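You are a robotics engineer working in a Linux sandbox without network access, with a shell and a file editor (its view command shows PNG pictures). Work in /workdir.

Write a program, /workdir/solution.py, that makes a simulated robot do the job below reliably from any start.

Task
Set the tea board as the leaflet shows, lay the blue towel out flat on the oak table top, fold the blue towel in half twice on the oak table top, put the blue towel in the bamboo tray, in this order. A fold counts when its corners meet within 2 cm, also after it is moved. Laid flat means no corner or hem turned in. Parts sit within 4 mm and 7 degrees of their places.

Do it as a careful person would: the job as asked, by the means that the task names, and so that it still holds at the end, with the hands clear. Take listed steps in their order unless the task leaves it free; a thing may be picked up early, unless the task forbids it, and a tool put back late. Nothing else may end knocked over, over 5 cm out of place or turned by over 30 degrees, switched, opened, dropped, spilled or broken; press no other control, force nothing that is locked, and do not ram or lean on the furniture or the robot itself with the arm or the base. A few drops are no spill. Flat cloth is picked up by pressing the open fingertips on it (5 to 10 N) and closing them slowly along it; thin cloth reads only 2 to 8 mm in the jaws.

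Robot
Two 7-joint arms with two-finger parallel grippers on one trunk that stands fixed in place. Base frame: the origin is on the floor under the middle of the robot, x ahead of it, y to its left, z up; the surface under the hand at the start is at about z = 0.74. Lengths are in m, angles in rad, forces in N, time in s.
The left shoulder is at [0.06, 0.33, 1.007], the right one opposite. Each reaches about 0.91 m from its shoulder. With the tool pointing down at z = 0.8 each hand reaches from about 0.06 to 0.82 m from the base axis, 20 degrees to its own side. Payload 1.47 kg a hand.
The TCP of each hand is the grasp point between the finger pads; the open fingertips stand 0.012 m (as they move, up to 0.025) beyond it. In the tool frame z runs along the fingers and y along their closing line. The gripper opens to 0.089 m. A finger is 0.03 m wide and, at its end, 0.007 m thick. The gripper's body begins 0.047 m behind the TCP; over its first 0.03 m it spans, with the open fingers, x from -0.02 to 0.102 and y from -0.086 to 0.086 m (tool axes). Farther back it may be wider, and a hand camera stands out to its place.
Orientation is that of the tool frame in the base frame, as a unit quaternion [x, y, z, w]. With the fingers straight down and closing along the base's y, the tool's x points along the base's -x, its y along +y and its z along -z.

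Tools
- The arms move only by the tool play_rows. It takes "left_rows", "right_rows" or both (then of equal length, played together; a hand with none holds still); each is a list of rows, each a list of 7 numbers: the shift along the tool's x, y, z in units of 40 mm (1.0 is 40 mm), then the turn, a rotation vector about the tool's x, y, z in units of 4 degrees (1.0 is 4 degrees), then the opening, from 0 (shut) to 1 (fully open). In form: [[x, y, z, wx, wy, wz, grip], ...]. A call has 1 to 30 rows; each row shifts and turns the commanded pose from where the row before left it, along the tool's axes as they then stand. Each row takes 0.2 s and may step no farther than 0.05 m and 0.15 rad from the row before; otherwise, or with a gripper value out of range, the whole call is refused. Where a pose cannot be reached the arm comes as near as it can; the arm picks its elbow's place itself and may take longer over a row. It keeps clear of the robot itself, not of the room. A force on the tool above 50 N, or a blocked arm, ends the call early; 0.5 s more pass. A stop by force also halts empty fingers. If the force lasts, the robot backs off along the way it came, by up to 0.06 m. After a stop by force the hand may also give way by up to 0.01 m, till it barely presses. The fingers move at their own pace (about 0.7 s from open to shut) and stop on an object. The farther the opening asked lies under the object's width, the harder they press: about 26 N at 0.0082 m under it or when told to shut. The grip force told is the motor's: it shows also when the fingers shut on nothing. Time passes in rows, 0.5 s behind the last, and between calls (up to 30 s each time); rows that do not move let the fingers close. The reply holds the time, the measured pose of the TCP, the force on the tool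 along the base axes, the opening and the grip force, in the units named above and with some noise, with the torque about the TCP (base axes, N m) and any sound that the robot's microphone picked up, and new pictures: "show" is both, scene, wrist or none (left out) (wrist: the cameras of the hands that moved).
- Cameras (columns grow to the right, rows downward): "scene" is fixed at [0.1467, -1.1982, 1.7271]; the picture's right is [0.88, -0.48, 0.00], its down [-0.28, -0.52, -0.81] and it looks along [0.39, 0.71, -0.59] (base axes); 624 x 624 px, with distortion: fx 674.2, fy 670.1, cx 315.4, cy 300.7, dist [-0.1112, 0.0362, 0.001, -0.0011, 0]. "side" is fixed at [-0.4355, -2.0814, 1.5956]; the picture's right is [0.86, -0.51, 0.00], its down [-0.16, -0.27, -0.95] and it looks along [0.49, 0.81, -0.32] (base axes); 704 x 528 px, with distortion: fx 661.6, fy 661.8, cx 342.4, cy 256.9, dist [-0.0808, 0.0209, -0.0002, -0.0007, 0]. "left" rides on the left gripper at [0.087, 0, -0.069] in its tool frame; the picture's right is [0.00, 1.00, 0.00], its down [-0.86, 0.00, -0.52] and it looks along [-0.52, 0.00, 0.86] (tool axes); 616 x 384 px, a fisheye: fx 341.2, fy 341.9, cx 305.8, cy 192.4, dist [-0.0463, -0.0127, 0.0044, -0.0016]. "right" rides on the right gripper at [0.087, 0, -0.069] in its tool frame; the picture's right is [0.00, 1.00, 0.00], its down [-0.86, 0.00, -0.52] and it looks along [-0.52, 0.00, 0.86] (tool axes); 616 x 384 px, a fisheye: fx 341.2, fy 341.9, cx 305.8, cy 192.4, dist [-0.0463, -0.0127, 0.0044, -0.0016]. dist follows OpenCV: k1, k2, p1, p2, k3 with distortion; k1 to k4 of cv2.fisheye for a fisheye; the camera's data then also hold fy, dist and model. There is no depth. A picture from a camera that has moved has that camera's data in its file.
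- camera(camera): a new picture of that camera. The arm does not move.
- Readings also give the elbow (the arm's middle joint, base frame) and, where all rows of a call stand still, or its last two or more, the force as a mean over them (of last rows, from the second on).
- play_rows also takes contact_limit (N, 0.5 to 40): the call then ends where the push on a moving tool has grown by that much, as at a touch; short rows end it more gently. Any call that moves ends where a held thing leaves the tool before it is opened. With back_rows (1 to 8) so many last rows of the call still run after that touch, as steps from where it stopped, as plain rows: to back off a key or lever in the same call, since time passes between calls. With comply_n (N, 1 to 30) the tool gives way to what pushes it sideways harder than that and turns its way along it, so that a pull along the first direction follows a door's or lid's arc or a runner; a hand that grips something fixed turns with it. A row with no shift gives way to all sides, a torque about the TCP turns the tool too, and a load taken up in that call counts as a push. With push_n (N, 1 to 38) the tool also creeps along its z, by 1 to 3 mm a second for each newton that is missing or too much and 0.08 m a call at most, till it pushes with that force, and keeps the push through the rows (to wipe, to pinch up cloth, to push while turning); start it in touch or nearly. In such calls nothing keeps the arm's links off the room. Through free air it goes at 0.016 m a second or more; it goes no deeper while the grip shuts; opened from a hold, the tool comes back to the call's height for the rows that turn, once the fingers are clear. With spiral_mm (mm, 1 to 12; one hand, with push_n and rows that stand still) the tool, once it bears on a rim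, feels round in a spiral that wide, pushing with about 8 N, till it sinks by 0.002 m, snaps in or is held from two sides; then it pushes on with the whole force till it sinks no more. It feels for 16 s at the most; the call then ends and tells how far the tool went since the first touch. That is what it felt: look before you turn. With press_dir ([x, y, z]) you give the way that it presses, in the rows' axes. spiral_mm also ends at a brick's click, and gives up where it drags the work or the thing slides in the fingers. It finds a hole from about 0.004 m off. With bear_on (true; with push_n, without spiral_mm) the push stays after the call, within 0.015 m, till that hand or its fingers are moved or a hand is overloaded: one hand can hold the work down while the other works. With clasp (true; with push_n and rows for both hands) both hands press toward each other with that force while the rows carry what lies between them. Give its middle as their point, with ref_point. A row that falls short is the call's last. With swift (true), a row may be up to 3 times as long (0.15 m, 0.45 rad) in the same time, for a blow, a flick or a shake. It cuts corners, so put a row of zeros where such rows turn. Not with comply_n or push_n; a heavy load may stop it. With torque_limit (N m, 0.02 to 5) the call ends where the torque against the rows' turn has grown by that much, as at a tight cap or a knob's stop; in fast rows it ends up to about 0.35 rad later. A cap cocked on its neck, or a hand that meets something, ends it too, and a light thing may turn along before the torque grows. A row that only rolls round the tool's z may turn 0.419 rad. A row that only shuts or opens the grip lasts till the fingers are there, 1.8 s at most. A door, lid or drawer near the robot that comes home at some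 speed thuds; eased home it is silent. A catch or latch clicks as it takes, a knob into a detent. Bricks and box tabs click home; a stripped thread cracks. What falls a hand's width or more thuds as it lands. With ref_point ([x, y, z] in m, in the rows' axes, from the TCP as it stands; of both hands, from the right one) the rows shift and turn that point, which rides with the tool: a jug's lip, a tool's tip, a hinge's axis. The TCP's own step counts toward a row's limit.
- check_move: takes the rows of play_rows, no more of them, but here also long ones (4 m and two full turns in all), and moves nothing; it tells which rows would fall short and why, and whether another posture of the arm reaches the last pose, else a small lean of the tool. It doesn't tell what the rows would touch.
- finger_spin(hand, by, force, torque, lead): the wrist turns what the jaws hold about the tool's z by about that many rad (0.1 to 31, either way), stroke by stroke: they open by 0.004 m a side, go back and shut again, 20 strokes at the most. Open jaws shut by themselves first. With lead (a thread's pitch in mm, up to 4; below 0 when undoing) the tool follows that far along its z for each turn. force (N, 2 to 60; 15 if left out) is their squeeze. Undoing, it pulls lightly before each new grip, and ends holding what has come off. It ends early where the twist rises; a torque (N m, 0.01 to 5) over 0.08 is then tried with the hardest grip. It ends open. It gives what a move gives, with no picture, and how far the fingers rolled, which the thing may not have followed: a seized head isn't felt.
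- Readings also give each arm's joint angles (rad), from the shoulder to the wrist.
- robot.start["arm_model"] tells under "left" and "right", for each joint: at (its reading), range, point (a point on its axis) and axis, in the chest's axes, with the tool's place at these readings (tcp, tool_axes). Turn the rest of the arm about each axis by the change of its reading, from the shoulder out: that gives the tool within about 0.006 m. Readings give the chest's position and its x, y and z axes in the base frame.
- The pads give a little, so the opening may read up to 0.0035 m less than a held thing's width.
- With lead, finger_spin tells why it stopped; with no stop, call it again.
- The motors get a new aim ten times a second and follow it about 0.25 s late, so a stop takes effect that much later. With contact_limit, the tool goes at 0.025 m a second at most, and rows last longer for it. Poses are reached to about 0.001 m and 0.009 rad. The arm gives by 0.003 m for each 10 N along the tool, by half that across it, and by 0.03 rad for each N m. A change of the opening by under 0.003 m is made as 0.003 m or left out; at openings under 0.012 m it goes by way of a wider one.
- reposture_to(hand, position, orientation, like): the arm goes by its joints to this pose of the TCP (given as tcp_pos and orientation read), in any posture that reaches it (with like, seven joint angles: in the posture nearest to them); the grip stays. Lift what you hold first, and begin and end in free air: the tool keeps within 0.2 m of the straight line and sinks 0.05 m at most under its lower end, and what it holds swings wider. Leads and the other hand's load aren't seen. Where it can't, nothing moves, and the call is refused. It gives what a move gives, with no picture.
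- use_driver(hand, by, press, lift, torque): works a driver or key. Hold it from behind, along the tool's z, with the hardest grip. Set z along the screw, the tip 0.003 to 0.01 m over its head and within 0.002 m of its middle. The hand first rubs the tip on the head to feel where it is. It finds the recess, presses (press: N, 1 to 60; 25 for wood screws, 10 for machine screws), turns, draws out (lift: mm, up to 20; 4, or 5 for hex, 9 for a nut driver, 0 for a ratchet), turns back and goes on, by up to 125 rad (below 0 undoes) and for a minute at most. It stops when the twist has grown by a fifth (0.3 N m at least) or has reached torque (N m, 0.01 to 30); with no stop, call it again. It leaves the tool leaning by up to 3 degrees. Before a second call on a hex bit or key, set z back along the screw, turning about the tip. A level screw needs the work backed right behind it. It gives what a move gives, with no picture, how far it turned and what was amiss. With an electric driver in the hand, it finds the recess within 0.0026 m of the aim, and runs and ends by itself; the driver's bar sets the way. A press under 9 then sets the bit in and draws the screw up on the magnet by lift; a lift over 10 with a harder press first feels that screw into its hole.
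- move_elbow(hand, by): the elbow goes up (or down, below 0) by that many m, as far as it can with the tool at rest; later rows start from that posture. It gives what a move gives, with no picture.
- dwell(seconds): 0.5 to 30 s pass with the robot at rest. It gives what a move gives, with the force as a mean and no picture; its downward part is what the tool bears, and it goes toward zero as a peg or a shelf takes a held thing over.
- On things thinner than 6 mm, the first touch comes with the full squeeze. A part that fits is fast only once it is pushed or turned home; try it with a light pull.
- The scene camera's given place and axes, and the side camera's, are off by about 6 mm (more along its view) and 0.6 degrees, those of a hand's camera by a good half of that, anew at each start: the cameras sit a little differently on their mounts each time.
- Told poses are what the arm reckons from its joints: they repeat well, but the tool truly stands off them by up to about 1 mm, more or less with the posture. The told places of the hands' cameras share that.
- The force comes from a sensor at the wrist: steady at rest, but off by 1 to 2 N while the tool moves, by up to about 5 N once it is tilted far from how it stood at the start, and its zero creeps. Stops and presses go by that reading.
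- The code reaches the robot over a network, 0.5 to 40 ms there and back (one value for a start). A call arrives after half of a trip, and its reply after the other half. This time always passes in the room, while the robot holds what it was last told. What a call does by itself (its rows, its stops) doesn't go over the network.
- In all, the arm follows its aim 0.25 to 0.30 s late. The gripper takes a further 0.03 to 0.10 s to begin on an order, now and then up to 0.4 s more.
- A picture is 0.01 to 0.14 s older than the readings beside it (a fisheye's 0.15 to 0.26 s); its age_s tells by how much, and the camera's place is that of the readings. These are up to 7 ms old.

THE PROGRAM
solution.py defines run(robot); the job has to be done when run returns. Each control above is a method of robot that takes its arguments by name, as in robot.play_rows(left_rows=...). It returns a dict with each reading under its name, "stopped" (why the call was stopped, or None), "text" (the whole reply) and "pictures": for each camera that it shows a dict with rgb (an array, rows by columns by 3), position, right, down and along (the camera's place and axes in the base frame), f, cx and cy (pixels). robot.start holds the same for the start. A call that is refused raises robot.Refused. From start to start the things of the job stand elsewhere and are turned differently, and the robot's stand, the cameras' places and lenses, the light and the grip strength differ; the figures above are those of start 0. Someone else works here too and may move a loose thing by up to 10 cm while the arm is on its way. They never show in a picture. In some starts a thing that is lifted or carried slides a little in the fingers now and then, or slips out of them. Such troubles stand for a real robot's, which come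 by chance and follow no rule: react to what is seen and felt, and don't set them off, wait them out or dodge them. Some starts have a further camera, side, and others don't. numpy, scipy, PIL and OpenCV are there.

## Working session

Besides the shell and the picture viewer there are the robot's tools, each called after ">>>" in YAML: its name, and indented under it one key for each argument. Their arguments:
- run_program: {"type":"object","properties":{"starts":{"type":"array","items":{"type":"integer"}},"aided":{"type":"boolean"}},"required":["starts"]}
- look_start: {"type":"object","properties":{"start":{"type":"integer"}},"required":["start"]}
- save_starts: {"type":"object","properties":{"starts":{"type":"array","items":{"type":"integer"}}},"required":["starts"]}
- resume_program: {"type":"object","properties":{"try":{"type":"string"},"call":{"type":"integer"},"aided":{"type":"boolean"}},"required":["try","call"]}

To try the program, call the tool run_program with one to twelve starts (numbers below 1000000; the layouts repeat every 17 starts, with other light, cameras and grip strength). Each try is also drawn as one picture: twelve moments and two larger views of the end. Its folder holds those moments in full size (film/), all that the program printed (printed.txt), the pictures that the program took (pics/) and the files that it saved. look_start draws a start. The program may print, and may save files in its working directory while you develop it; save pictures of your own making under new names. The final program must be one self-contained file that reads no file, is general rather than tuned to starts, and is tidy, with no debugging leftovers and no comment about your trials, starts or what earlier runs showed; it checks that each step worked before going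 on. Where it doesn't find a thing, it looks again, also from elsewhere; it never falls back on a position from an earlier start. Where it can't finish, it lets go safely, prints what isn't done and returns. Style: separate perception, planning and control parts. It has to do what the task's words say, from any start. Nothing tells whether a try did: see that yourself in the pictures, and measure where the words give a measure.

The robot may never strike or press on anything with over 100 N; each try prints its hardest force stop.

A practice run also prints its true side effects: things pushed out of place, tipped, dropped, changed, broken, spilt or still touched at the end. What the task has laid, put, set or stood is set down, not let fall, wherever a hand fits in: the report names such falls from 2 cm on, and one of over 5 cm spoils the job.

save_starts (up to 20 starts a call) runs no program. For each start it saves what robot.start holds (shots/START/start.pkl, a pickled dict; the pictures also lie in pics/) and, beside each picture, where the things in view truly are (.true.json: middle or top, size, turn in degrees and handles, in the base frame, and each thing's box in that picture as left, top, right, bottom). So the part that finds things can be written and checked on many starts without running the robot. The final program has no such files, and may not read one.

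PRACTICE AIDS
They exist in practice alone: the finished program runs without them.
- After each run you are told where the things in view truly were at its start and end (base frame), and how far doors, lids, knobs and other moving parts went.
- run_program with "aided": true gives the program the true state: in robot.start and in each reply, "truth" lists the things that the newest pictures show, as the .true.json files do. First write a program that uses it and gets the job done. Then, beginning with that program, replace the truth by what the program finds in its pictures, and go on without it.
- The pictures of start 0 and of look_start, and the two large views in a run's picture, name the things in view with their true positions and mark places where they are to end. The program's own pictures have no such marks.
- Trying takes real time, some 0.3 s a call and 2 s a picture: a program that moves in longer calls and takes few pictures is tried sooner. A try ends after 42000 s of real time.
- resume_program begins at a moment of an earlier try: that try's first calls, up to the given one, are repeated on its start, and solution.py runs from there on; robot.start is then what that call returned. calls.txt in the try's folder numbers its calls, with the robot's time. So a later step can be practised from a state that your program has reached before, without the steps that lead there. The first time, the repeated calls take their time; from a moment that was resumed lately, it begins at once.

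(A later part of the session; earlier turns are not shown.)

```bash
cd /workdir; cat parts/00_head* parts/10_geometry* parts/20_view* parts/24_table_sight*
```

```text
"""Set the tea board, then spread the towel, fold it twice and put it in the tray.

The file has four parts: geometry, perception (pictures -> places), planning
(places -> poses) and control (poses -> motion), followed by the job itself.
Lengths are in metres, angles in radians, places in the robot's base frame.
"""
import itertools
import math
from dataclasses import dataclass, field, replace

import cv2
import numpy as np
from scipy import ndimage, optimize
from scipy.spatial.transform import Rotation


# ---------------------------------------------------------------- geometry

TOOL_DOWN = np.diag([-1.0, 1.0, -1.0])
CAMERA_IN_TOOL = np.array([0.087, 0.0, -0.069])
CAMERA_TILT = 0.543                 # between the hand camera's axis and the fingers
CAMERA_AXES = np.array([[0.0, 1.0, 0.0], [-math.cos(CAMERA_TILT), 0.0, -math.sin(CAMERA_TILT)],
                        [-math.sin(CAMERA_TILT), 0.0, math.cos(CAMERA_TILT)]])      # right, down, along
MAX_OPENING = 0.089
SHOULDER = {"left": np.array([0.06, 0.33, 1.007]), "right": np.array([0.06, -0.33, 1.007])}
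OTHER = {"left": "right", "right": "left"}
UP = np.array([0.0, 0.0, 1.0])


def norm(v):
    return float(np.linalg.norm(v))


def unit(v):
    return np.asarray(v, float) / max(norm(v), 1e-9)


def heading(angle):
    return np.array([math.cos(angle), math.sin(angle)])


def angle_of(v):
    return math.atan2(v[1], v[0])


def left_of(v):
    return np.array([-v[1], v[0]])


def wrap(angle, period=2 * math.pi):
    return (angle + period / 2) % period - period / 2


def turned(points, angle):
    c, s = math.cos(angle), math.sin(angle)
    return np.asarray(points, float) @ np.array([[c, s], [-s, c]])


def at(xy, z):
    """Points of the plane, lifted to the height z."""
    xy = np.asarray(xy, float)[..., :2]
    return np.concatenate([xy, np.broadcast_to(z, xy.shape[:-1])[..., None]], -1)


@dataclass
class Pose:
    """A tool pose. With no lean the fingers point down; yaw is not wrapped.

    At yaw 0 the jaws close along y and the camera is on the robot's side.
    lean is the way that the fingers swing out, its length the angle.
    """
    p: np.ndarray
    yaw: float
    lean: np.ndarray = field(default_factory=lambda: np.zeros(2))

    @property
    def axes(self):
        swing = Rotation.from_rotvec([self.lean[1], -self.lean[0], 0.0])
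        return (swing * Rotation.from_euler("z", self.yaw)).as_matrix() @ TOOL_DOWN

    @staticmethod
    def from_axes(p, axes, yaw_near):
        lean = unit(axes[:2, 2]) * math.acos(np.clip(-axes[2, 2], -1, 1))
        twist = Pose(p, 0.0, lean).axes.T @ axes
        yaw = -math.atan2(twist[1, 0], twist[0, 0])
        return Pose(np.array(p, float), yaw_near + wrap(yaw - yaw_near), lean)

    def toward(self, other, t):
        return Pose(self.p + t * (other.p - self.p), self.yaw + t * (other.yaw - self.yaw),
                    self.lean + t * (other.lean - self.lean))

    def at_height(self, z):
        return replace(self, p=at(self.p, z))

    def shifted(self, by):
        return replace(self, p=self.p + by)


def finger_reach(opening):
    """How far the fingertips stand beyond the TCP; they swing out as they close."""
    return float(np.interp(opening, [0.0, 0.03, 0.05, 0.07, MAX_OPENING], [0.025, 0.0248, 0.0228, 0.0185, 0.012]))


# ---------------------------------------------------------------- perception: pictures

class View:
    """One picture of a hand camera, with its lens model and colours relative to the oak."""

    def __init__(self, picture, pose, opening, mount):
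        self.told_axes, self.told_place = CAMERA_AXES @ pose.axes.T, pose.p + pose.axes @ CAMERA_IN_TOOL
        self.focal = np.array([picture["f"], picture.get("fy", picture["f"])])
        self.middle = np.array([picture["cx"], picture["cy"]])
        self.lens = np.array(picture["dist"], float)
        self.remount(mount)
        self.rgb = np.asarray(picture["rgb"], np.float32)
        self.clear = self._clear_of_fingers(opening)
        logs = np.log(cv2.GaussianBlur(self.rgb, (0, 0), 0.6) + 6)
        tones = np.dstack([logs[..., 1], logs[..., 0] - logs[..., 1], logs[..., 1] - logs[..., 2]])
        self.tones = (tones - self._oak_tone(tones)).astype(np.float32)

    def remount(self, mount):
        """Corrects the told place by a shift and a turn along the camera's own axes."""
        self.place = self.told_place + mount[:3] @ self.told_axes
        self.axes = Rotation.from_rotvec(mount[3:]).as_matrix() @ self.told_axes

    def project(self, points):
        return self._through_lens((np.asarray(points, float) - self.place) @ self.axes.T)

    def sample(self, points, image=None):
        """The tones (lightness, red over green, green over blue) at points, and which are in view."""
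        pixels = self.project(points).astype(np.float32)
        shape = pixels.shape[:-1]
        grid = pixels.reshape(-1, shape[-1] if shape else 1, 2)
        image = self.tones if image is None else image
        values = cv2.remap(image, grid, None, cv2.INTER_LINEAR, borderMode=cv2.BORDER_REPLICATE)
        seen = cv2.remap(self.clear, grid, None, cv2.INTER_NEAREST)
        return values.reshape(shape + image.shape[2:]), seen.reshape(shape) > 0

    def slide_to(self, points, z):
        """Moves points along their lines of sight to the height z."""
        rays = np.asarray(points, float) - self.place
        return self.place + rays * ((z - self.place[2]) / rays[..., 2])[..., None]

    def _through_lens(self, q):
        r = np.maximum(np.hypot(q[..., 0], q[..., 1]), 1e-9)
        angle = np.minimum(np.arctan2(r, q[..., 2]), 1.4)
        bent = angle * np.polyval([*self.lens[3::-1], 1.0], angle * angle)
        return q[..., :2] * (bent / r)[..., None] * self.focal + self.middle

    def _clear_of_fingers(self, opening):
        height, width = self.rgb.shape[:2]
        clear = np.zeros((height, width), np.uint8)
        clear[2:-2, 2:-2] = 1
        rows, columns = np.mgrid[:height, :width]
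        clear[np.hypot(columns - self.middle[0], rows - self.middle[1]) > 335] = 0
        tip = finger_reach(opening)
        for side in (-1, 1):
            for thick, low, high in ((0.009, tip + 0.002, tip - 0.03), (0.013, tip - 0.012, tip - 0.04),
                                     (0.03, tip - 0.032, tip - 0.07)):
                corners = np.array(list(itertools.product(
                    (-0.017, 0.018), side * (opening / 2 + np.array([-0.002, thick])), (low, high))))
                pixels = self._through_lens((corners - CAMERA_IN_TOOL) @ CAMERA_AXES.T)
                cv2.fillConvexPoly(clear, cv2.convexHull(np.round(pixels).astype(np.int32)), 0)
        return clear

    def _oak_tone(self, tones):
        """The commonest strongly yellow-brown tone of the picture."""
        usable = tones[self.clear > 0][::7]
        warm = usable[(usable[:, 1] + usable[:, 2] > 0.3) & (usable[:, 2] > 0.5 * usable[:, 1])
                      & (usable[:, 1] > 0)]
        warm = warm if len(warm) > 100 else usable
        warm = warm[warm[:, 0] >= np.percentile(warm[:, 0], 30)]
        return np.median(warm[warm[:, 2] >= np.percentile(warm[:, 2], 30)], axis=0)


# ---------------------------------------------------------------- perception: the table

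MAP_LOW, MAP_HIGH, MAP_STEP = (0.1, -0.8), (1.05, 0.8), 0.005
MAP_GRID = plane_grid(MAP_LOW, MAP_HIGH, MAP_STEP)


def map_cells(points):
    cells = np.round((np.asarray(points)[..., :2] - MAP_LOW) / MAP_STEP).astype(int)
    return tuple(np.moveaxis(np.clip(cells, 0, np.array(MAP_GRID.shape[:2]) - 1), -1, 0))


def biggest_patch(mask):
    labels, count = ndimage.label(mask)
    return labels == 1 + np.argmax(np.bincount(labels.ravel())[1:]) if count else mask


class TableMap:
    """Where bare table top has been seen, and where something else."""

    def __init__(self):
        self.top = np.zeros(MAP_GRID.shape[:2], bool)
        self.seen = np.zeros_like(self.top)

    def add(self, view, z):
        tones, seen = view.sample(at(MAP_GRID, z))
        seen &= np.linalg.norm(MAP_GRID - view.place[:2], axis=-1) < 1.3 * (view.place[2] - z)
        self.top |= biggest_patch(ndimage.binary_opening((is_oak(tones) > 0.5) & seen, np.ones((3, 3))))
        self.seen |= seen

    def add_under(self, points):
        """Counts in the table under something that stands on it."""
        covered = np.zeros_like(self.top)
        covered[map_cells(points)] = True
        self.top |= ndimage.binary_dilation(covered, np.ones((5, 5)))

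    def surface(self):
        """The table top with the gaps closed that things on it leave."""
        padded = np.pad(biggest_patch(self.top), 12)
        closed = ndimage.binary_closing(padded, np.ones((21, 21)))
        return ndimage.binary_fill_holes(closed)[12:-12, 12:-12]

    def backdrop(self, z):
        """Points of what leans at the far side of the table: the leaflet, or the wall."""
        surface, points = self.surface(), []
        rises = np.arange(0.0, 0.28, 0.015)
        for j in range(0, surface.shape[1], 2):
            on = np.flatnonzero(surface[:, j])
            if len(on) < 30:
                continue
            ends = np.flatnonzero(~surface[:, j] & self.seen[:, j] & (np.arange(len(surface)) > on[29]))
            if len(ends):
                points.append(at(MAP_GRID[ends[0], j] + rises[:, None] * [0.48, 0.0], z + rises))
        return np.vstack(points) if points else np.zeros((0, 3))


def towel_points(views, z):
    """Points over the towel, as high as a crumpled one may stand."""
    blue, bare = np.zeros(MAP_GRID.shape[:2], bool), np.zeros(MAP_GRID.shape[:2], bool)
    for view in views:
        tones, seen = view.sample(at(MAP_GRID, z + 0.01))
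        blue |= seen & (is_blue(tones) > 0.5)
        bare |= seen & (is_oak(tones) > 0.5)
    cloth = ndimage.binary_closing(blue & ~bare, np.ones((3, 3)))
    cloth = biggest_patch(ndimage.binary_opening(cloth, np.ones((3, 3))))
    heights = np.minimum(0.06, 0.01 + 2.0 * MAP_STEP * ndimage.distance_transform_edt(cloth))
    return at(MAP_GRID[cloth], z + heights[cloth])
```

```bash
cd /workdir; cat parts/40_plan* parts/50_control* parts/60_station*
```

```text
# ---------------------------------------------------------------- planning: room for the hand

def body_points(thing):
    """Points on a part's outside."""
    kind, rim = thing.kind, spokes(20)
    if kind is POT:
        line = np.vstack([SPOUT_LINE + [0.004, 0.003], (HANDLE_LINE + [0.004, 0.003]) * [-1, 1]])
        levels = ((0.035, 0.012), (0.043, 0.025), (0.041, 0.042), (0.032, 0.064), (0.015, 0.064))
        extra = [at(line[:, :1] * heading(thing.spout), line[:, 1])]
    elif kind is LID:
        levels, extra = ((0.029, 0.009), (0.018, 0.015), (0.007, 0.032)), []
    else:
        levels = [(kind.radius, kind.height * share) for share in (0.4, 0.7, 1.0)] + [(0.012, kind.height)]
        extra = []
    return thing.foot + np.vstack([at(rim * radius, z) for radius, z in levels] + extra)


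def board_points(board):
    local = plane_grid(-BOARD_SIZE / 2, BOARD_SIZE / 2 + 0.001, 0.01295).reshape(-1, 2)
    rings = [board.point(seat + spokes(20) * outer, RING_TOP) for seat, _, outer in RINGS]
    return np.vstack([board.point(local)] + rings)


def hand_boxes(opening):
    """The hand as boxes (low and high corner) in the tool's frame, for its side toward +y."""
    tip, half = finger_reach(opening), opening / 2
    return np.array([[[-0.015, half, tip - 0.014], [0.015, half + 0.007, tip]],
                     [[-0.015, half, tip - 0.036], [0.015, half + 0.011, tip - 0.014]],
                     [[-0.018, half, -0.047], [0.018, half + 0.03, tip - 0.036]],
                     [[-0.02, 0.0, -0.08], [0.04, max(0.06, half + 0.042), -0.047]],
                     [[0.04, 0.0, -0.12], [0.112, 0.027, -0.047]],
                     [[-0.07, 0.0, -0.26], [0.06, 0.06, -0.08]]])


def hand_room(pose, opening, clutter):
    """The least distance between the hand and any of the points."""
    local = (clutter[np.linalg.norm(clutter[:, :2] - pose.p[:2], axis=1) < 0.22] - pose.p) @ pose.axes
    local[:, 1] = abs(local[:, 1])
    boxes = hand_boxes(opening)
    outside = np.maximum(boxes[:, 0] - local[:, None], local[:, None] - boxes[:, 1])
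    gaps = np.linalg.norm(np.maximum(outside, 0), axis=-1) + np.minimum(outside.max(-1), 0)
    return float(gaps.min(initial=0.1))


def yaw_range(hand, place):
    """The yaws that the last joint allows with some to spare, over a place."""
    bearing = angle_of(place[:2] - SHOULDER[hand][:2])
    return (bearing - 6.0, bearing - 0.2) if hand == "right" else (bearing + 0.2, bearing + 6.0)


def allowed_yaw(hand, place, wish):
    return float(np.clip(wish, *yaw_range(hand, place)))


def easy_posture(hand, pose):
    """Rough joint angles for a pose, with the elbow up and no joint near its end."""
    bearing, stretch = angle_of(pose.p[:2] - SHOULDER[hand][:2]), arm_stretch(hand, pose)
    mirror = 1 if hand == "right" else -1
    return [mirror * bearing, 3.6 * stretch - 1.5, 0.0, 3.6 - 3.7 * stretch, 0.0, 1.2,
            float(np.clip(mirror * (bearing - pose.yaw) - math.pi, -2.9, 2.9))]


def arm_stretch(hand, pose):
    """How far the wrist is from the shoulder; the arm is straight at about 0.65."""
    along = pose.axes[:, 2]
    flange = pose.p - 0.247 * along - SHOULDER[hand]
    return norm(flange - 0.076 * unit(flange - (flange @ along) * along))


def looking_at(target, distance, yaw, tilt=CAMERA_TILT):
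    """The pose from which the camera has the target in its middle; with the full tilt, from above."""
    pose = Pose(np.zeros(3), yaw, -heading(yaw) * tilt)
    return replace(pose, p=target - pose.axes @ (distance * CAMERA_AXES[2] + CAMERA_IN_TOOL))


# ---------------------------------------------------------------- planning: moving a part

def approach_opening(kind):
    return min(MAX_OPENING, kind.grip_width + (0.02 if kind is LID else 0.012))


def holding(kind, foot, yaw):
    return Pose(foot + UP * (kind.grip_height + finger_reach(kind.grip_width)), yaw)


def plan_grip(hand, thing, seat, spout, clutter, yaw_now):
    """The yaws at which to take a part and to set it on its seat."""
    kind, opening = thing.kind, approach_opening(thing.kind)

    def options(foot, yaws):
        low, high = yaw_range(hand, foot)
        return [(yaw, min(0.012, hand_room(holding(kind, foot, yaw), opening, clutter)))
                for yaw in yaws if low <= yaw <= high]

    if kind is POT:
        askew = np.radians([0, -12, 12, -24, 24, -36, 36])
        yaws = (np.arange(-3, 4)[:, None] * math.pi + askew).ravel()
        pairs = [(a, b) for a in options(thing.foot, wrap(thing.spout) + yaws) for b in options(seat, wrap(spout) + yaws)
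                 if abs(wrap((b[0] - a[0]) - (spout - thing.spout))) < 0.01]
    else:
        yaws = np.radians(np.arange(-400, 401, 10))
        pairs = itertools.product(options(thing.foot, yaws), options(seat, yaws))

    def merit(pair):
        (take, room), (put, room_after) = pair
        askew = abs(wrap(take - thing.spout, math.pi)) if kind is POT else 0.0
        return (2000 * min(room, room_after) + 500 * (room + room_after) - 20 * askew
                - abs(put - take) - 0.7 * abs(take - yaw_now))

    (take, _), (put, _) = max(pairs, key=merit)
    return take, put


def plan_carry(start, end, radius, clutter, surface):
    """A way for a part's foot that keeps low: over the table, and round things rather than over them."""
    def height(a, b):
        span = b[:2] - a[:2]
        share = np.clip((clutter[:, :2] - a[:2]) @ span / max(span @ span, 1e-9), 0, 1)
        near = np.linalg.norm(clutter[:, :2] - a[:2] - share[:, None] * span, axis=1) < radius
        return max(start[2], clutter[near, 2].max(initial=0.0)) + 0.011

    def cost(way):
        legs = list(zip(way, way[1:]))
        return sum(norm(b[:2] - a[:2]) * (0.012 + height(a, b) - start[2]) for a, b in legs) + 0.0005 * len(legs)

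    inland = ndimage.binary_erosion(surface, np.ones((17, 17)))[::5, ::5]
    stops = MAP_GRID[::5, ::5][inland]
    detour = np.linalg.norm(stops - start[:2], axis=1) + np.linalg.norm(stops - end[:2], axis=1)
    stops = stops[detour < norm(end[:2] - start[:2]) + 0.2]
    way = min([[start, end]] + [[start, at(stop, 0.0), end] for stop in stops], key=cost)
    heights = [height(a, b) for a, b in zip(way, way[1:])]
    heights[-1] = max(heights[-1], end[2])
    points = []
    for a, b, z in zip(way, way[1:], heights):
        points += [at(a, z), at(b, z)]
    return points


def keep_clear(poses, opening, clutter):
    """Raises the level legs of a way until the hand has room all along them."""
    for i, (a, b) in enumerate(zip(poses, poses[1:])):
        if norm((b.p - a.p)[:2]) < 0.01:
            continue
        for _ in range(8):
            if all(hand_room(a.toward(b, t), opening, clutter) > 0.004 for t in np.linspace(0, 1, 16)):
                break
            a, b = a.shifted(0.01 * UP), b.shifted(0.01 * UP)
        poses[i], poses[i + 1] = a, b
    return poses


# ---------------------------------------------------------------- control

class Arms:
    """Turns poses into rows, and keeps the newest readings."""

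    ROW_TIME = 0.2
    ROW_TURN = 0.145

    def __init__(self, robot):
        self.robot = robot
        self.reading = robot.start
        self.yaw = {"left": 0.0, "right": 0.0}
        self.grip = {hand: min(1.0, self.opening(hand) / MAX_OPENING) for hand in self.yaw}

    def pose(self, hand):
        axes = Rotation.from_quat(self.reading[hand + "_orientation"]).as_matrix()
        return Pose.from_axes(self.reading[hand + "_tcp_pos"], axes, self.yaw[hand])

    def opening(self, hand):
        return self.reading[hand + "_opening"]

    def force(self, hand):
        return np.array(self.reading[hand + "_force"])

    def move(self, paths, speed=0.22, openings=None, rest=0, **options):
        """Takes the hands through their waypoints together; True if nothing stopped them."""
        tracks = {hand: [self.pose(hand)] for hand in paths}
        for goals in zip(*paths.values()):
            legs = [(tracks[hand][-1], goal) for hand, goal in zip(paths, goals)]
            count = max(self._rows_needed(a, b, speed) for a, b in legs)
            for hand, (a, b) in zip(paths, legs):
                tracks[hand] += [a.toward(b, (i + 1) / count) for i in range(count)]
        for hand, width in (openings or {}).items():
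            self.grip[hand] = float(np.clip(width / MAX_OPENING, 0, 1))
        tracks = {hand: track + track[-1:] * rest for hand, track in tracks.items()}
        grips = {hand: [self.grip[hand]] * (len(track) - 1) for hand, track in tracks.items()}
        return self.play(tracks, grips, **options)

    def go(self, hand, *waypoints, opening=None, **options):
        openings = None if opening is None else {hand: opening}
        return self.move({hand: waypoints}, openings=openings, **options)

    def jaws(self, openings, rows=1, before=0, after=0, **options):
        """Changes the openings evenly over some rows, with the hands at rest."""
        tracks, grips = {}, {}
        for hand, width in openings.items():
            first, last = self.grip[hand], float(np.clip(width / MAX_OPENING, 0, 1))
            grips[hand] = [first] * before + list(np.linspace(first, last, rows + 1)[1:]) + [last] * after
            tracks[hand] = [self.pose(hand)] * (len(grips[hand]) + 1)
            self.grip[hand] = last
        return self.play(tracks, grips, **options)

    def play(self, tracks, grips, **options):
        """Plays tracks of poses. Where an arm falls short, it tries again with its elbow raised."""
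        done, total, setbacks = 0, len(next(iter(grips.values()))), 0
        while done < total:
            end = min(done + 30, total)
            rows = {hand + "_rows": [self._row(a, b, grip) for a, b, grip in
                                     zip(track[done:end], track[done + 1:], grips[hand][done:])]
                    for hand, track in tracks.items()}
            self.reading = self.robot.play_rows(**rows, **options)
            reached = {hand: self._follow(hand, track, done, end) for hand, track in tracks.items()}
            if self.reading["stopped"]:
                return False
            short = [hand for hand in tracks if hand + " hand out of reach" in self.reading["text"]]
            if short:
                setbacks += 1
                if setbacks > 2:
                    return False
                for hand in short:
                    self.raise_elbow(hand, 0.0)
                end = min(min(reached.values()), total - 1)
                if not self._rejoin({hand: track[end] for hand, track in tracks.items()}):
                    return False
            done = end
        return True

    def raise_elbow(self, hand, leeway=0.13):
        """Turning the hand makes the elbow drift sideways and down; this brings it back."""
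        pose = self.pose(hand)
        wrist = pose.p - 0.247 * pose.axes[:, 2] - SHOULDER[hand]
        elbow = np.array(self.reading[hand + "_elbow"]) - SHOULDER[hand]
        if abs(elbow[:2] @ left_of(unit(wrist[:2]))) > leeway:
            self.reading = self.robot.move_elbow(hand=hand, by=0.25)

    def wound_up(self, hand):
        return max(abs(angle) for angle in self.reading[hand + "_joint angles"][0:5:2]) > 2.2

    def reposture(self, hand, pose):
        """Goes to a pose in free air by the joints, into an easy posture."""
        try:
            self.reading = self.robot.reposture_to(
                hand=hand, position=pose.p.tolist(), orientation=Rotation.from_matrix(pose.axes).as_quat().tolist(),
                like=easy_posture(hand, pose))
        except self.robot.Refused:
            return False
        self.yaw[hand] = pose.yaw
        return True

    def _follow(self, hand, track, first, last):
        """The index of the pose that the hand has come to; it also tells the yaw's whole turns."""
        here = self.pose(hand)
        index = min(range(last, first - 1, -1),
                    key=lambda i: norm(track[i].p - here.p) + 0.1 * abs(wrap(track[i].yaw - here.yaw)))
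        self.yaw[hand] = track[index].yaw
        return index

    def _rejoin(self, poses):
        rows = {}
        for hand, goal in poses.items():
            steps = [self.pose(hand).toward(goal, t) for t in np.linspace(0, 1, 5)]
            rows[hand + "_rows"] = [self._row(a, b, self.grip[hand]) for a, b in zip(steps, steps[1:])]
        self.reading = self.robot.play_rows(**rows)
        return not self.reading["stopped"] and "out of reach" not in self.reading["text"]

    def _rows_needed(self, a, b, speed):
        turn = abs(b.yaw - a.yaw) + norm(b.lean - a.lean)
        return max(1, math.ceil(norm(b.p - a.p) / (speed * self.ROW_TIME) - 0.02), math.ceil(turn / self.ROW_TURN))

    @staticmethod
    def _row(a, b, grip):
        shift = a.axes.T @ (b.p - a.p) / 0.04
        turn = Rotation.from_matrix(a.axes.T @ b.axes).as_rotvec() / math.radians(4)
        return [float(v) for v in (*shift, *turn, grip)]


# ---------------------------------------------------------------- the robot at its table

class Unfinished(Exception):
    """A step that could not be done."""


class Station:
    """The arms, their cameras and what is known of the table."""

    TRAVEL = 0.2            # height over the table at which an empty hand is above everything

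    def __init__(self, robot):
        self.robot = robot
        self.arms = Arms(robot)
        self.mounts = {"left": np.zeros(6), "right": np.zeros(6)}
        self.z = 0.74
        self.table = TableMap()

    def view(self, hand):
        picture = self.robot.camera(camera=hand)["pictures"][hand]
        return View(picture, self.arms.pose(hand), self.arms.opening(hand), self.mounts[hand])

    def travel(self, hand, pose, opening=None, rest=0, ceiling=None):
        """Moves an empty hand to a pose, by way of a height that clears the things on the table."""
        for _ in range(2):
            here, level = self.arms.pose(hand), self.z + (ceiling or self.TRAVEL)
            far = norm(pose.p[:2] - here.p[:2]) > 0.02 or abs(pose.yaw - here.yaw) > 0.2
            way = [stop.at_height(level) for stop in (here, pose) if far and stop.p[2] < level - 0.005]
            if self.arms.go(hand, *way, pose, opening=opening, rest=rest, speed=0.24):
                self.arms.raise_elbow(hand)
                return True
            self.unwind(hand)
        return False

    def unwind(self, hand):
        """Draws an empty hand back into free air and gives its arm an easy posture there."""
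        here, home = self.arms.pose(hand), self.home(hand)
        self.arms.go(hand, here.at_height(max(here.p[2], home.p[2])))
        self.arms.go(hand, replace(self.arms.pose(hand), p=(here.p + home.p) / 2).at_height(home.p[2]))
        self.arms.reposture(hand, home)

    def home(self, hand):
        place = np.array([0.36, SHOULDER[hand][1], self.z + 0.3])
        return Pose(place, allowed_yaw(hand, place, self.arms.pose(hand).yaw))

    def look_from(self, hand, pose, opening=None, ceiling=None):
        self.travel(hand, pose, opening, rest=2, ceiling=ceiling)
        return self.view(hand)

    def park(self, hand):
        self.travel(hand, self.home(hand))
        if self.arms.wound_up(hand):
            self.arms.reposture(hand, self.home(hand))
```

```bash
cd /workdir; cat parts/22_tea_sight* parts/70_tea*
```

```text
# ---------------------------------------------------------------- perception: the tea set

def soft(x, width):
    return np.clip(0.5 + x / (2 * width), 0.0, 1.0)


def is_green(t):
    return soft(-0.2 - t[..., 1] + 0.5 * t[..., 2], 0.06)


def is_clay(t):
    return soft(t[..., 1] - 0.135, 0.04)


def is_grey(t):
    return soft(-0.1 - t[..., 1], 0.03) * soft(-0.17 - t[..., 2], 0.04) * (1 - is_green(t)) * (1 - is_blue(t))


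def is_blue(t):
    return soft(-0.47 - t[..., 2], 0.05)


def is_dark_wood(t):
    return soft(-0.35 - t[..., 0], 0.15) * soft(t[..., 1] - 0.015, 0.025) * soft(-0.02 - t[..., 2], 0.03)


def is_oak(t):
    return soft(0.085 - abs(t[..., 1] - 0.01), 0.02) * soft(t[..., 2] + 0.11, 0.03) * soft(t[..., 0] + 0.9, 0.1)


@dataclass(frozen=True, eq=False)
class Kind:
    """A round part. Rims are (radius, height, change of tone outward); bands are
    (inner radius, outer radius, colour test, weight) at the first rim's height."""
    name: str
    radius: float
    height: float
    rims: tuple
    bands: tuple
    grip_width: float
    grip_height: float      # of the fingertips, over the part's foot


LIGHTER, DARKER = (1.0, 0.0, 0.0), (-1.0, 0.0, 0.0)
POT = Kind("teapot", 0.043, 0.064, ((0.0241, 0.064, LIGHTER),),
           ((0.0, 0.036, is_clay, 1.0), (0.0, 0.02, lambda t: soft(-1.05 - t[..., 0], 0.3), 0.3)), 0.086, 0.012)
INFUSER = Kind("infuser", 0.030, 0.038, ((0.0297, 0.038, (0.0, 1.5, 1.5)), (0.0214, 0.038, LIGHTER)),
               ((0.02, 0.028, is_grey, 1.0), (0.033, 0.037, is_grey, -0.8)), 0.059, 0.029)
LID = Kind("lid", 0.029, 0.032, ((0.0294, 0.0085, (0.3, -2.5, 1.0)),),
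           ((0.0, 0.026, is_clay, 1.0), (0.034, 0.039, is_clay, -0.8)), 0.014, 0.019)
CUP = Kind("cup", 0.024, 0.041, ((0.0207, 0.041, LIGHTER),),
           ((0.0, 0.021, is_green, 1.0), (0.03, 0.034, is_green, -0.5)), 0.048, 0.017)

BOARD_SIZE = np.array([0.259, 0.155])
BOARD_TOP, RING_TOP = 0.012, 0.017
POT_SEAT = np.array([-0.0685, 0.0])
CUP_SEATS = np.array([[0.0225, -0.0364], [0.0225, 0.0364], [0.089, -0.0364], [0.089, 0.0364]])
RINGS = [(POT_SEAT, 0.0317, 0.0376)] + [(seat, 0.0169, 0.023) for seat in CUP_SEATS]


@dataclass(eq=False)
class Thing:
    kind: Kind
    foot: np.ndarray        # the middle of its underside
    quality: float = 0.0
    spout: float = 0.0      # the teapot's only: the way that it points


@dataclass
class Board:
    middle: np.ndarray      # on the table
    yaw: float              # from the teapot's seat toward the cups' seats
    quality: float = 0.0

    def point(self, local, height=BOARD_TOP):
        return at(self.middle[:2] + turned(local, self.yaw), self.middle[2] + height)


def spokes(count):
    angles = np.arange(count) * 2 * math.pi / count
    return np.stack([np.cos(angles), np.sin(angles)], -1)


def plane_grid(low, high, step):
    xs, ys = np.arange(low[0], high[0], step), np.arange(low[1], high[1], step)
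    return np.stack(np.meshgrid(xs, ys, indexing="ij"), -1)


def part_outline(kind, foot, count=48):
    """Points on a part's rims, their outward normals and the changes of tone across them."""
    out = spokes(count)
    return (np.vstack([foot + at(out * radius, z) for radius, z, _ in kind.rims]),
            np.vstack([at(out, 0.0)] * len(kind.rims)),
            np.vstack([np.tile(change, (count, 1)) for _, _, change in kind.rims]))


def board_outline(board, eye, rings=RINGS):
    """Like part_outline; a wall that faces the eye ends at its foot, any other at its top."""
    pieces = []
    for seat, inner, outer in rings:
        out = spokes(32)
        pieces.append((seat + out * inner, -out, BOARD_TOP, RING_TOP, DARKER))
        pieces.append((seat + out * outer, out, BOARD_TOP, RING_TOP, DARKER))
    for out in spokes(4):
        along = np.linspace(-0.45, 0.45, 20)[:, None] * left_of(out)
        pieces.append(((out / 2 + along) * BOARD_SIZE, np.tile(out, (20, 1)), 0.0, BOARD_TOP, LIGHTER))
    points, normals, changes = [], [], []
    for local, out, low, high, change in pieces:
        rim, normal = board.point(local, high), at(turned(out, board.yaw), 0.0)
        rim[np.sum((eye - rim) * normal, 1) > 0, 2] -= high - low
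        points.append(rim)
        normals.append(normal)
        changes.append(np.tile(change, (len(rim), 1)))
    return np.vstack(points), np.vstack(normals), np.vstack(changes)


def find_edges(view, outline, reach):
    """The sharpest fitting edge along each normal: which points have one, its pixel, the
    normal in the picture, and how many points are in view."""
    points, normals, changes = outline
    across = view.project(points + normals * 0.001) - view.project(points - normals * 0.001)
    step = 0.002 * 0.5 / max(np.median(np.linalg.norm(across, axis=1)), 0.2)
    count = int(reach / step) + 4
    offsets = np.arange(-count, count + 1) * step
    tones, seen = view.sample(points[:, None] + normals[:, None] * offsets[:, None])
    level = np.einsum("nkc,nc->nk", tones, changes)
    slope = (level[:, 4:] - level[:, :-4]) * (seen[:, 4:] & seen[:, :-4])
    best = np.argmax(slope[:, 1:-1], 1) + 1
    a, b, c = (slope[np.arange(len(best)), best + k] for k in (-1, 0, 1))
    shift = offsets[best + 2] + step * np.clip((a - c) / np.minimum(2 * (a - 2 * b + c), -1e-6), -0.5, 0.5)
    in_view = seen[:, count - 3:count + 4].all(1)
    found = np.flatnonzero(in_view & (b > 0.06) & (b >= a) & (b >= c))
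    pixels = view.project(points + normals * shift[:, None])
    tangents = np.cross(UP, normals) * 0.001
    along = view.project(points + tangents) - view.project(points - tangents)
    across = np.stack([along[:, 1], -along[:, 0]], -1) / np.linalg.norm(along, axis=1)[:, None]
    return found, pixels[found], across[found], int(in_view.sum())


def fit_outline(views, outline_of, guess, spread, reaches=(0.005, 0.002)):
    """Fits the values behind outline_of(values, view) to the edges in the views. spread is how
    far each may stray from the guess. Returns them, and the share of the outline that fits."""
    guess, spread = np.asarray(guess, float), np.asarray(spread, float)
    values, steps, quality = guess, np.zeros(len(guess)), 0.0
    for reach in reaches:
        edges = [find_edges(view, outline_of(values, view), reach) for view in views]

        def misses(trial):
            parts = []
            for view, (found, pixels, across, _) in zip(views, edges):
                points = outline_of(trial, view)[0][found]
                parts.append(np.sum((view.project(points) - pixels) * across, 1))
            return np.concatenate(parts)

        if sum(len(e[0]) for e in edges) < 12:
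            return guess, 0.0
        steps = optimize.least_squares(lambda s: np.append(misses(guess + s * spread), 0.3 * s), steps,
                                       loss="cauchy", f_scale=0.6, max_nfev=15, xtol=1e-3, ftol=1e-3).x
        values = guess + steps * spread
        whole = len(views) * len(outline_of(values, views[0])[0])
        distance = min(norm(outline_of(values, view)[0].mean(0) - view.place) for view in views)
        leeway = max(1.3, 0.0008 * views[0].focal[0] / distance)
        quality = np.sum(abs(misses(values)) < leeway) / max(sum(e[3] for e in edges), 0.45 * whole)
    return values, float(quality)


def fit_part(view, kind, foot, spread=(0.01, 0.01, 0.0), reaches=(0.005, 0.002)):
    """The part's exact place near foot; spread is how unsure that is along each axis."""
    foot, quality = fit_outline([view], lambda foot, _: part_outline(kind, foot), foot, spread, reaches)
    inner, outer, has_colour, _ = kind.bands[0]
    band = np.linspace(inner, outer, 4)[:, None, None] * spokes(16)
    tones, seen = view.sample(foot + at(band, kind.rims[0][1]))
    coloured = seen.any() and has_colour(tones)[seen].mean() > 0.4
    return Thing(kind, foot, quality if coloured else 0.0)


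def find_parts(view, kind, z, low, high, most=4):
    """Parts of a kind that stand at the height z within a rectangle, the clearest first."""
    step = 0.002
    grid = plane_grid(np.subtract(low, 0.04), np.add(high, 0.04), step)
    tones, seen = view.sample(at(grid, z + kind.rims[0][1]))
    radius = np.linalg.norm(plane_grid((-0.04, -0.04), (0.041, 0.041), step), axis=-1)
    score = np.zeros(seen.shape, np.float32)
    for inner, outer, test, weight in kind.bands:
        band = ((radius >= inner) & (radius <= outer)).astype(np.float32)
        hits = cv2.filter2D((test(tones) * seen).astype(np.float32), -1, band / band.sum())
        score += weight * hits
    peaks = np.argwhere((score == ndimage.maximum_filter(score, 15)) & (score > 0.45))
    things = []
    for i, j in sorted(peaks, key=lambda ij: -score[tuple(ij)])[:most + 6]:
        thing = fit_part(view, kind, at(grid[i, j], z), reaches=(0.009, 0.005, 0.002))
        inside = np.all(thing.foot[:2] >= low) and np.all(thing.foot[:2] <= high)
        if inside and thing.quality > 0.62 and all(norm(thing.foot - t.foot) > 0.03 for t in things):
            things.append(thing)
    return sorted(things, key=lambda t: -t.quality)[:most]


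SPOUT_LINE = np.array([[0.048, 0.030], [0.053, 0.034], [0.058, 0.039], [0.061, 0.044], [0.064, 0.050], [0.066, 0.054]])
HANDLE_LINE = np.array([[0.046, 0.049], [0.052, 0.050], [0.059, 0.049], [0.065, 0.044], [0.068, 0.036],
                        [0.066, 0.027], [0.059, 0.021], [0.052, 0.020]])


def find_spout(views, foot):
    """The way that the teapot's spout points, and by how much it beats the opposite way."""
    line = np.vstack([SPOUT_LINE, HANDLE_LINE * [-1, 1]])
    ways = spokes(360)
    points = foot + at(ways[:, None] * line[:, :1], np.broadcast_to(line[:, 1], (360, len(line))))
    aside = at(np.stack([-ways[:, 1], ways[:, 0]], -1), 0.0)[:, None] * 0.008
    scores = np.zeros(360)
    for view in views:
        tones, seen = view.sample(points)
        redness = np.clip(tones[..., 1] - 0.3 * tones[..., 2], 0.05, 0.3) / 0.25
        sight = points - view.place
        beside = np.cross(sight / np.linalg.norm(sight, axis=-1, keepdims=True), foot + 0.032 * UP - points)
        weight = seen * (np.linalg.norm(beside, axis=-1) > 0.043)
        scores += np.sum((redness - 0.7) * weight, 1) / len(line)
    scores = ndimage.gaussian_filter1d(scores, 2, mode="wrap")
    best = int(np.argmax(scores))
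    rival = max(scores[(best + k) % 360] for k in range(30, 331))
    return wrap(math.radians(best)), float(scores[best] - rival)


def fit_board(views, board, rings=RINGS, reaches=(0.004, 0.002)):
    def outline(values, view):
        return board_outline(Board(at(values[:2], board.middle[2]), values[2]), view.place, rings)

    values, quality = fit_outline(views, outline, (*board.middle[:2], board.yaw), (0.01, 0.01, 0.05), reaches)
    return Board(at(values[:2], board.middle[2]), values[2], quality)


def find_board(view, z, low, high, rings=RINGS):
    """The board within a rectangle, or None. Dark wood gives its outline, the rings its front."""
    step = 0.003
    grid = plane_grid(np.subtract(low, 0.16), np.add(high, 0.16), step)
    tones, seen = view.sample(at(grid, z + BOARD_TOP))
    wood = ((is_dark_wood(tones) * (1 - is_clay(tones)) - 0.8 * is_oak(tones) - is_grey(tones)) * seen).astype(np.float32)
    patch = plane_grid((-0.159, -0.159), (0.16, 0.16), step)
    candidates = []
    for yaw in np.radians(np.arange(0, 180, 4)):
        beyond = np.max(abs(turned(patch, -yaw)) - BOARD_SIZE / 2, -1)
        kernel = (beyond < 0) * (1.0 + 2.0 * (beyond > -0.012)) - 3.0 * ((beyond > 0) & (beyond < 0.012))
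        score = cv2.filter2D(wood, -1, kernel.astype(np.float32), borderType=cv2.BORDER_CONSTANT)
        i, j = np.unravel_index(np.argmax(score), score.shape)
        candidates.append((score[i, j], grid[i, j], yaw))
    _, middle, yaw = max(candidates, key=lambda c: c[0])
    boards = [fit_board([view], Board(at(middle, z), yaw + flip), rings, (0.008, 0.004, 0.002)) for flip in (0, math.pi)]
    best = max(boards, key=lambda b: b.quality)
    return best if best.quality > 0.55 else None


def calibrate(views, board):
    """The camera's true seat on its mount and the board's place, from views of it from all round."""
    def outline(values, view):
        view.remount(values[3:])
        return board_outline(Board(at(values[:2], board.middle[2]), values[2]), view.place)

    spread = (0.01, 0.01, 0.05) + (0.003,) * 3 + (0.008,) * 3
    values, quality = fit_outline(views, outline, (*board.middle[:2], board.yaw, *np.zeros(6)), spread,
                                  (0.007, 0.005, 0.003, 0.002))
    return values[3:], Board(at(values[:2], board.middle[2]), values[2], quality)


# ---------------------------------------------------------------- the job: the tea set

class TeaSet:
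    """As the leaflet shows: the teapot in the big ring, with its spout to the left when seen
    from it toward the cups; then the infuser in it, the lid on that, and a cup in each small ring."""

    HAND = "right"
    LOOKOUTS = ((0.41, 0.02), (0.41, -0.36), (0.3, -0.2), (0.33, 0.1), (0.48, -0.52), (0.55, -0.15))
    FOOT_OVER_BOARD = {POT: 0.0, INFUSER: 0.028, LID: 0.059, CUP: 0.0}
    SEATED = 0.0025         # a part that stops higher than this over its seat has landed on an edge
    TRIES = 6

    def __init__(self, station):
        self.station, self.arms = station, station.arms
        self.board = None
        self.loose, self.placed = [], []
        self.towel = np.zeros((0, 3))

    def run(self):
        for hand in SHOULDER:
            self.arms.reposture(hand, self.station.home(hand))
        self.survey(self.calibrate())
        for kind in (POT, INFUSER, LID):
            self.set_part(kind, POT_SEAT)
        for seat in sorted(CUP_SEATS, key=lambda seat: -self.board.point(seat)[0]):
            self.set_part(CUP, seat)

    # -- finding things

    def lookout(self, index):
        place = at(self.LOOKOUTS[index], self.station.z)
        pose = looking_at(place, 0.43, allowed_yaw(self.HAND, place, 0.0), 0.42)
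        return self.station.look_from(self.HAND, pose, MAX_OPENING)

    def find_board(self):
        views = []
        for index in range(len(self.LOOKOUTS)):
            views.append(self.lookout(index))
            found = [find_board(view, self.station.z, MAP_LOW, MAP_HIGH) for view in views[-2:] if index > 0]
            if any(found):
                self.board = max(filter(None, found), key=lambda board: board.quality)
                return views
        raise Unfinished("the tea board was not found")

    def calibrate(self):
        """Looks at the board from all round, to learn how the camera sits on the hand.
        Returns the views from the lookouts."""
        for _ in range(3):
            far = self.find_board()
            middle = self.board.point((0, 0))
            stands = ((allowed_yaw(self.HAND, middle, 0.0), 0.27, 0.0), (-1.57, 0.24, 0.3), (-3.14, 0.3, 0.6), (-4.6, 0.24, 0.1))
            near = [self.station.look_from(self.HAND, looking_at(middle, distance, yaw, tilt), ceiling=0.12)
                    for yaw, distance, tilt in stands]
            mount, board = calibrate(near + far[-2:], self.board)
            if all(fit_board([view], board).quality > 0.55 for view in near):
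                self.station.mounts[self.HAND], self.board = mount, board
                for view in far:
                    view.remount(mount)
                return far
        raise Unfinished("the tea board could not be measured")

    def survey(self, views=()):
        """Finds the loose parts afresh, from more places as long as some are missing."""
        views, self.loose = list(views), []
        for index in range(len(self.LOOKOUTS)):
            if index >= len(views):
                views.append(self.lookout(index))
                self.follow_board(views[index])
            self.station.table.add(views[index], self.station.z)
            self.station.table.add_under(board_points(self.board))
            self.note_parts(views[index])
            if index > 0 and not any(self.missing(kind) for kind in self.FOOT_OVER_BOARD):
                break
        self.towel = towel_points(views, self.station.z)
        self.station.table.add_under(np.vstack([self.towel] + [body_points(thing) for thing in self.loose]))
        for pot in (thing for thing in self.loose if thing.kind is POT):
            pot.spout, _ = find_spout(views, pot.foot)

    def missing(self, kind, among=None):
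        among = self.loose + self.placed if among is None else among
        return (4 if kind is CUP else 1) - sum(thing.kind is kind for thing in among)

    def note_parts(self, view):
        """Adds what the view shows to the loose parts; of two at one place, the clearer is kept."""
        surface = ndimage.binary_dilation(self.station.table.surface(), np.ones((9, 9)))
        things = list(self.loose)
        for kind in (kind for kind in self.FOOT_OVER_BOARD if self.missing(kind, self.placed)):
            for thing in find_parts(view, kind, self.station.z, MAP_LOW, MAP_HIGH, 6):
                if self.over_board(thing.foot):
                    top = view.slide_to(thing.foot + kind.height * UP, self.station.z + BOARD_TOP + kind.height)
                    thing = fit_part(view, kind, top - kind.height * UP)
                if surface[map_cells(thing.foot)]:
                    thing.quality += 0.3 * (kind is POT) - 0.3 * norm(thing.foot[:2] - view.place[:2])
                    things.append(thing)
        self.loose = []
        for thing in sorted(things, key=lambda thing: -thing.quality):
            apart = all(norm((thing.foot - other.foot)[:2]) > 0.6 * (thing.kind.radius + other.kind.radius)
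                        for other in self.loose + self.placed)
            if apart and self.missing(thing.kind):
                self.loose.append(thing)

    def over_board(self, place):
        return bool(np.all(abs(turned(place[:2] - self.board.middle[:2], -self.board.yaw)) < BOARD_SIZE / 2))

    def free_rings(self, but=None):
        """The rings that nothing hides, leaving out the one at the place but."""
        hidden = [thing.foot for thing in self.placed] + ([] if but is None else [but])
        return [ring for ring in RINGS if all(norm((self.board.point(ring[0]) - h)[:2]) > 0.02 for h in hidden)]

    def follow_board(self, view, but=None):
        """Measures the board anew, and tells if it has been moved; what stands on it has gone along."""
        rings = self.free_rings(but)
        here = fit_board([view], self.board, rings)
        found = here if here.quality > 0.45 else find_board(view, self.station.z, MAP_LOW, MAP_HIGH, rings)
        if found is None or (found is not here and found.quality < here.quality + 0.2):
            return False
        found.yaw = self.board.yaw + wrap(found.yaw - self.board.yaw, math.pi)
        shift = max(norm(found.point(seat) - self.board.point(seat)) for seat, _, _ in RINGS)
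        print("   board", round(shift * 1000, 1), round(found.quality, 2))
        if norm(view.place - found.middle) > 0.3 and shift < 0.012:
            return False
        for thing in self.placed:
            local = turned(thing.foot[:2] - self.board.middle[:2], -self.board.yaw)
            thing.foot = at(found.point(local), thing.foot[2])
            thing.spout += found.yaw - self.board.yaw
        self.board = found
        return shift > 0.005

    def clutter(self, but=None):
        things = [body_points(thing) for thing in self.loose + self.placed if thing is not but]
        return np.vstack(things + [board_points(self.board), self.towel, self.station.table.backdrop(self.station.z)])

    def seat_of(self, kind, local):
        if kind in (INFUSER, LID):
            return at(self.placed[-1].foot, self.board.point(local)[2] + self.FOOT_OVER_BOARD[kind])
        return self.board.point(local)

    def hover(self, thing, yaw):
        back = 0.04 * heading(yaw) if thing.kind is POT else np.zeros(2)
        pose = Pose(thing.foot + at(-back, thing.kind.height + 0.06), yaw)
        return self.station.look_from(self.HAND, pose, approach_opening(thing.kind), ceiling=0.15)

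    def refind(self, thing, view, least=0.45):
        """Measures a part anew, if it is still near where it was."""
        found = fit_part(view, thing.kind, thing.foot)
        if found.quality < least:
            near = find_parts(view, thing.kind, thing.foot[2], thing.foot[:2] - 0.12, thing.foot[:2] + 0.12)
            others = [other for other in self.loose + self.placed if other is not thing and other.kind is thing.kind]
            near = [t for t in near if all(norm((t.foot - other.foot)[:2]) > 0.025 for other in others)]
            found = min(near, key=lambda t: norm(t.foot - thing.foot), default=None)
        thing.quality = found.quality if found else 0.0
        if found:
            thing.foot = found.foot
        return found is not None

    def measure_pot(self, pot):
        """Tells the spout from the handle, from the side."""
        for _ in range(3):
            low, high = yaw_range(self.HAND, pot.foot)
            yaws = [yaw for yaw in wrap(pot.spout) + math.pi * np.arange(-2.5, 2) if low <= yaw <= high]
            yaw = min(yaws, key=lambda yaw: abs(yaw - self.arms.pose(self.HAND).yaw))
            view = self.station.look_from(self.HAND, looking_at(pot.foot + 0.04 * UP, 0.22, yaw, -0.15), ceiling=0.15)
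            if not self.refind(pot, view):
                return False
            pot.spout, margin = find_spout([view], pot.foot)
            if margin > 0.08 and abs(wrap(pot.spout - yaw - math.pi / 2, math.pi)) < 0.7:
                return True
        return False

    # -- moving them

    def set_part(self, kind, local):
        for _ in range(self.TRIES):
            things = [thing for thing in self.loose if thing.kind is kind]
            if things:
                thing = min(things, key=lambda thing: norm(thing.foot - self.board.point(local)))
                if self.take_and_set(thing, local):
                    self.loose.remove(thing)
                    self.placed.append(thing)
                    return
                if thing.quality > 0:
                    continue
            self.survey()
        raise Unfinished(f"the {kind.name} is not in its place")

    def take_and_set(self, thing, local):
        """One try. If it fails, thing.quality tells whether the thing's place is still known."""
        kind = thing.kind
        if kind is POT and not self.measure_pot(thing):
            return False
        take, put = plan_grip(self.HAND, thing, self.seat_of(kind, local), self.board.yaw + math.pi / 2,
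                              self.clutter(but=thing), self.arms.pose(self.HAND).yaw)
        before = thing.foot
        if not self.refind(thing, self.hover(thing, take)) or norm(thing.foot - before) > 0.012:
            return False
        if not self.grip(thing, take):
            return False
        origin, gap = thing.foot, self.deliver(thing, local, put)
        if gap is None and self.holds(kind) and self.carry(thing, origin, take):
            self.lower(holding(kind, origin, take))
        self.let_go(kind)
        thing.quality = 0.0
        return gap is not None and self.is_seated(thing, local, sure=gap < self.SEATED)

    def grip(self, thing, yaw):
        kind = thing.kind
        pose = holding(kind, thing.foot, yaw)
        over = pose.shifted(UP * (kind.height - kind.grip_height + 0.004))
        if self.arms.go(self.HAND, over.at_height(self.arms.pose(self.HAND).p[2]), over, rest=1, speed=0.15):
            self.arms.go(self.HAND, pose, speed=0.025, contact_limit=7)
        if norm(self.arms.pose(self.HAND).p - pose.p) < 0.004:
            self.arms.jaws({self.HAND: max(0.0, kind.grip_width - 0.012)})
            if self.holds(kind):
                return True
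        self.let_go(kind)
        return False

    def holds(self, kind):
        return abs(self.arms.opening(self.HAND) - kind.grip_width + 0.001) < 0.005

    def deliver(self, thing, local, yaw):
        """Carries a held part to its seat, also if that has moved, and lowers it there.
        Returns how far above the seat it stopped, or None."""
        kind, start = thing.kind, self.arms.pose(self.HAND)
        spout_offset, in_hand = thing.spout - start.yaw, start.p[2] - thing.foot[2]
        for _ in range(3):
            if kind is POT:
                yaw += wrap(self.board.yaw + math.pi / 2 - spout_offset - yaw)
            if not self.carry(thing, self.seat_of(kind, local), yaw):
                return None
            view = self.station.view(self.HAND)
            foot = self.arms.pose(self.HAND).p - in_hand * UP
            if self.follow_board(view, but=foot):
                continue
            seen = fit_part(view, kind, foot, (0.0005, 0.0005, 0.01), (0.01, 0.004, 0.002))
            slid = foot[2] - seen.foot[2] if seen.quality > 0.6 else 0.0
            print("   in hand", np.round((seen.foot - foot) * 1000, 1), round(seen.quality, 2))
            thing.foot, thing.spout = self.seat_of(kind, local), yaw + spout_offset
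            fingers_on_pot = 0.008 if kind is INFUSER else 0.0
            gap = self.feel_into_seat(Pose(thing.foot + (in_hand + max(slid * (slid > 0.0025), fingers_on_pot)) * UP, yaw))
            return gap if self.holds(kind) else None
        return None

    def carry(self, thing, seat, yaw):
        """Brings a held part to just over a seat; False if it did not get there."""
        kind, start = thing.kind, self.arms.pose(self.HAND)
        clutter, in_hand = self.clutter(but=thing), holding(kind, np.zeros(3), yaw).p
        radius = 0.08 if kind is POT else max(kind.radius, kind.grip_width / 2 + 0.013) + 0.007
        end = seat + {INFUSER: 0.044, LID: 0.016}.get(kind, 0.014) * UP
        way = plan_carry(start.p - in_hand, end, radius, clutter, self.station.table.surface())
        lengths = np.cumsum([1e-6] + [norm((b - a)[:2]) + 1e-6 for a, b in zip(way, way[1:])])
        poses = [holding(kind, foot, start.yaw + share * (yaw - start.yaw))
                 for foot, share in zip(way, (lengths - lengths[0]) / (lengths[-1] - lengths[0]))]
        poses = keep_clear(poses, kind.grip_width, clutter) + [holding(kind, end, yaw)]
        arrived = self.arms.go(self.HAND, *poses, speed=0.16, rest=2)
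        thing.foot = self.arms.pose(self.HAND).p - in_hand
        return arrived and self.holds(kind)

    def lower(self, goal, over=0.01):
        """Lowers the hand until its load touches; returns how far above the goal that was."""
        here = self.arms.pose(self.HAND)
        over = goal.at_height(max(here.p[2] - 0.002, goal.p[2] + over))
        self.arms.go(self.HAND, here.at_height(over.p[2]), over, rest=1, speed=0.05)
        self.arms.go(self.HAND, goal.shifted(-0.005 * UP), speed=0.015, contact_limit=3)
        print("   lower: ended", np.round((self.arms.pose(self.HAND).p - goal.p) * 1000, 1))
        return self.arms.pose(self.HAND).p[2] - goal.p[2]

    def feel_into_seat(self, goal):
        """Lowers a part; if it lands on an edge, tries a little to each side."""
        tries = [(self.lower(goal), goal)]
        for side in spokes(4):
            if tries[-1][0] < self.SEATED:
                break
            beside = goal.shifted(at(0.0016 * side, 0.0))
            tries.append((self.lower(beside, tries[-1][0] + 0.002), beside))
        gap, best = min(tries, key=lambda tried: tried[0])
        return gap if best is tries[-1][1] else self.lower(best, tries[-1][0] + 0.002)

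    def let_go(self, kind):
        self.arms.jaws({self.HAND: approach_opening(kind)})
        here = self.arms.pose(self.HAND)
        self.arms.go(self.HAND, here.shifted(UP * (kind.height - kind.grip_height + 0.01)), speed=0.1)

    def is_seated(self, thing, local, sure):
        """Looks at a part that was set down; unless it was felt to sit, the picture has to be clear."""
        view = self.hover(thing, self.arms.pose(self.HAND).yaw)
        self.follow_board(view, but=thing.foot)
        seat = self.seat_of(thing.kind, local)
        if not self.refind(thing, view, 0.25 if sure else 0.45):
            return False
        print("   seated:", thing.kind.name, np.round((thing.foot - seat) * 1000, 1), round(thing.quality, 2))
        miss = norm((thing.foot - seat)[:2])
        return miss < 0.004 if sure else miss < 0.002 and thing.quality > 0.8
```

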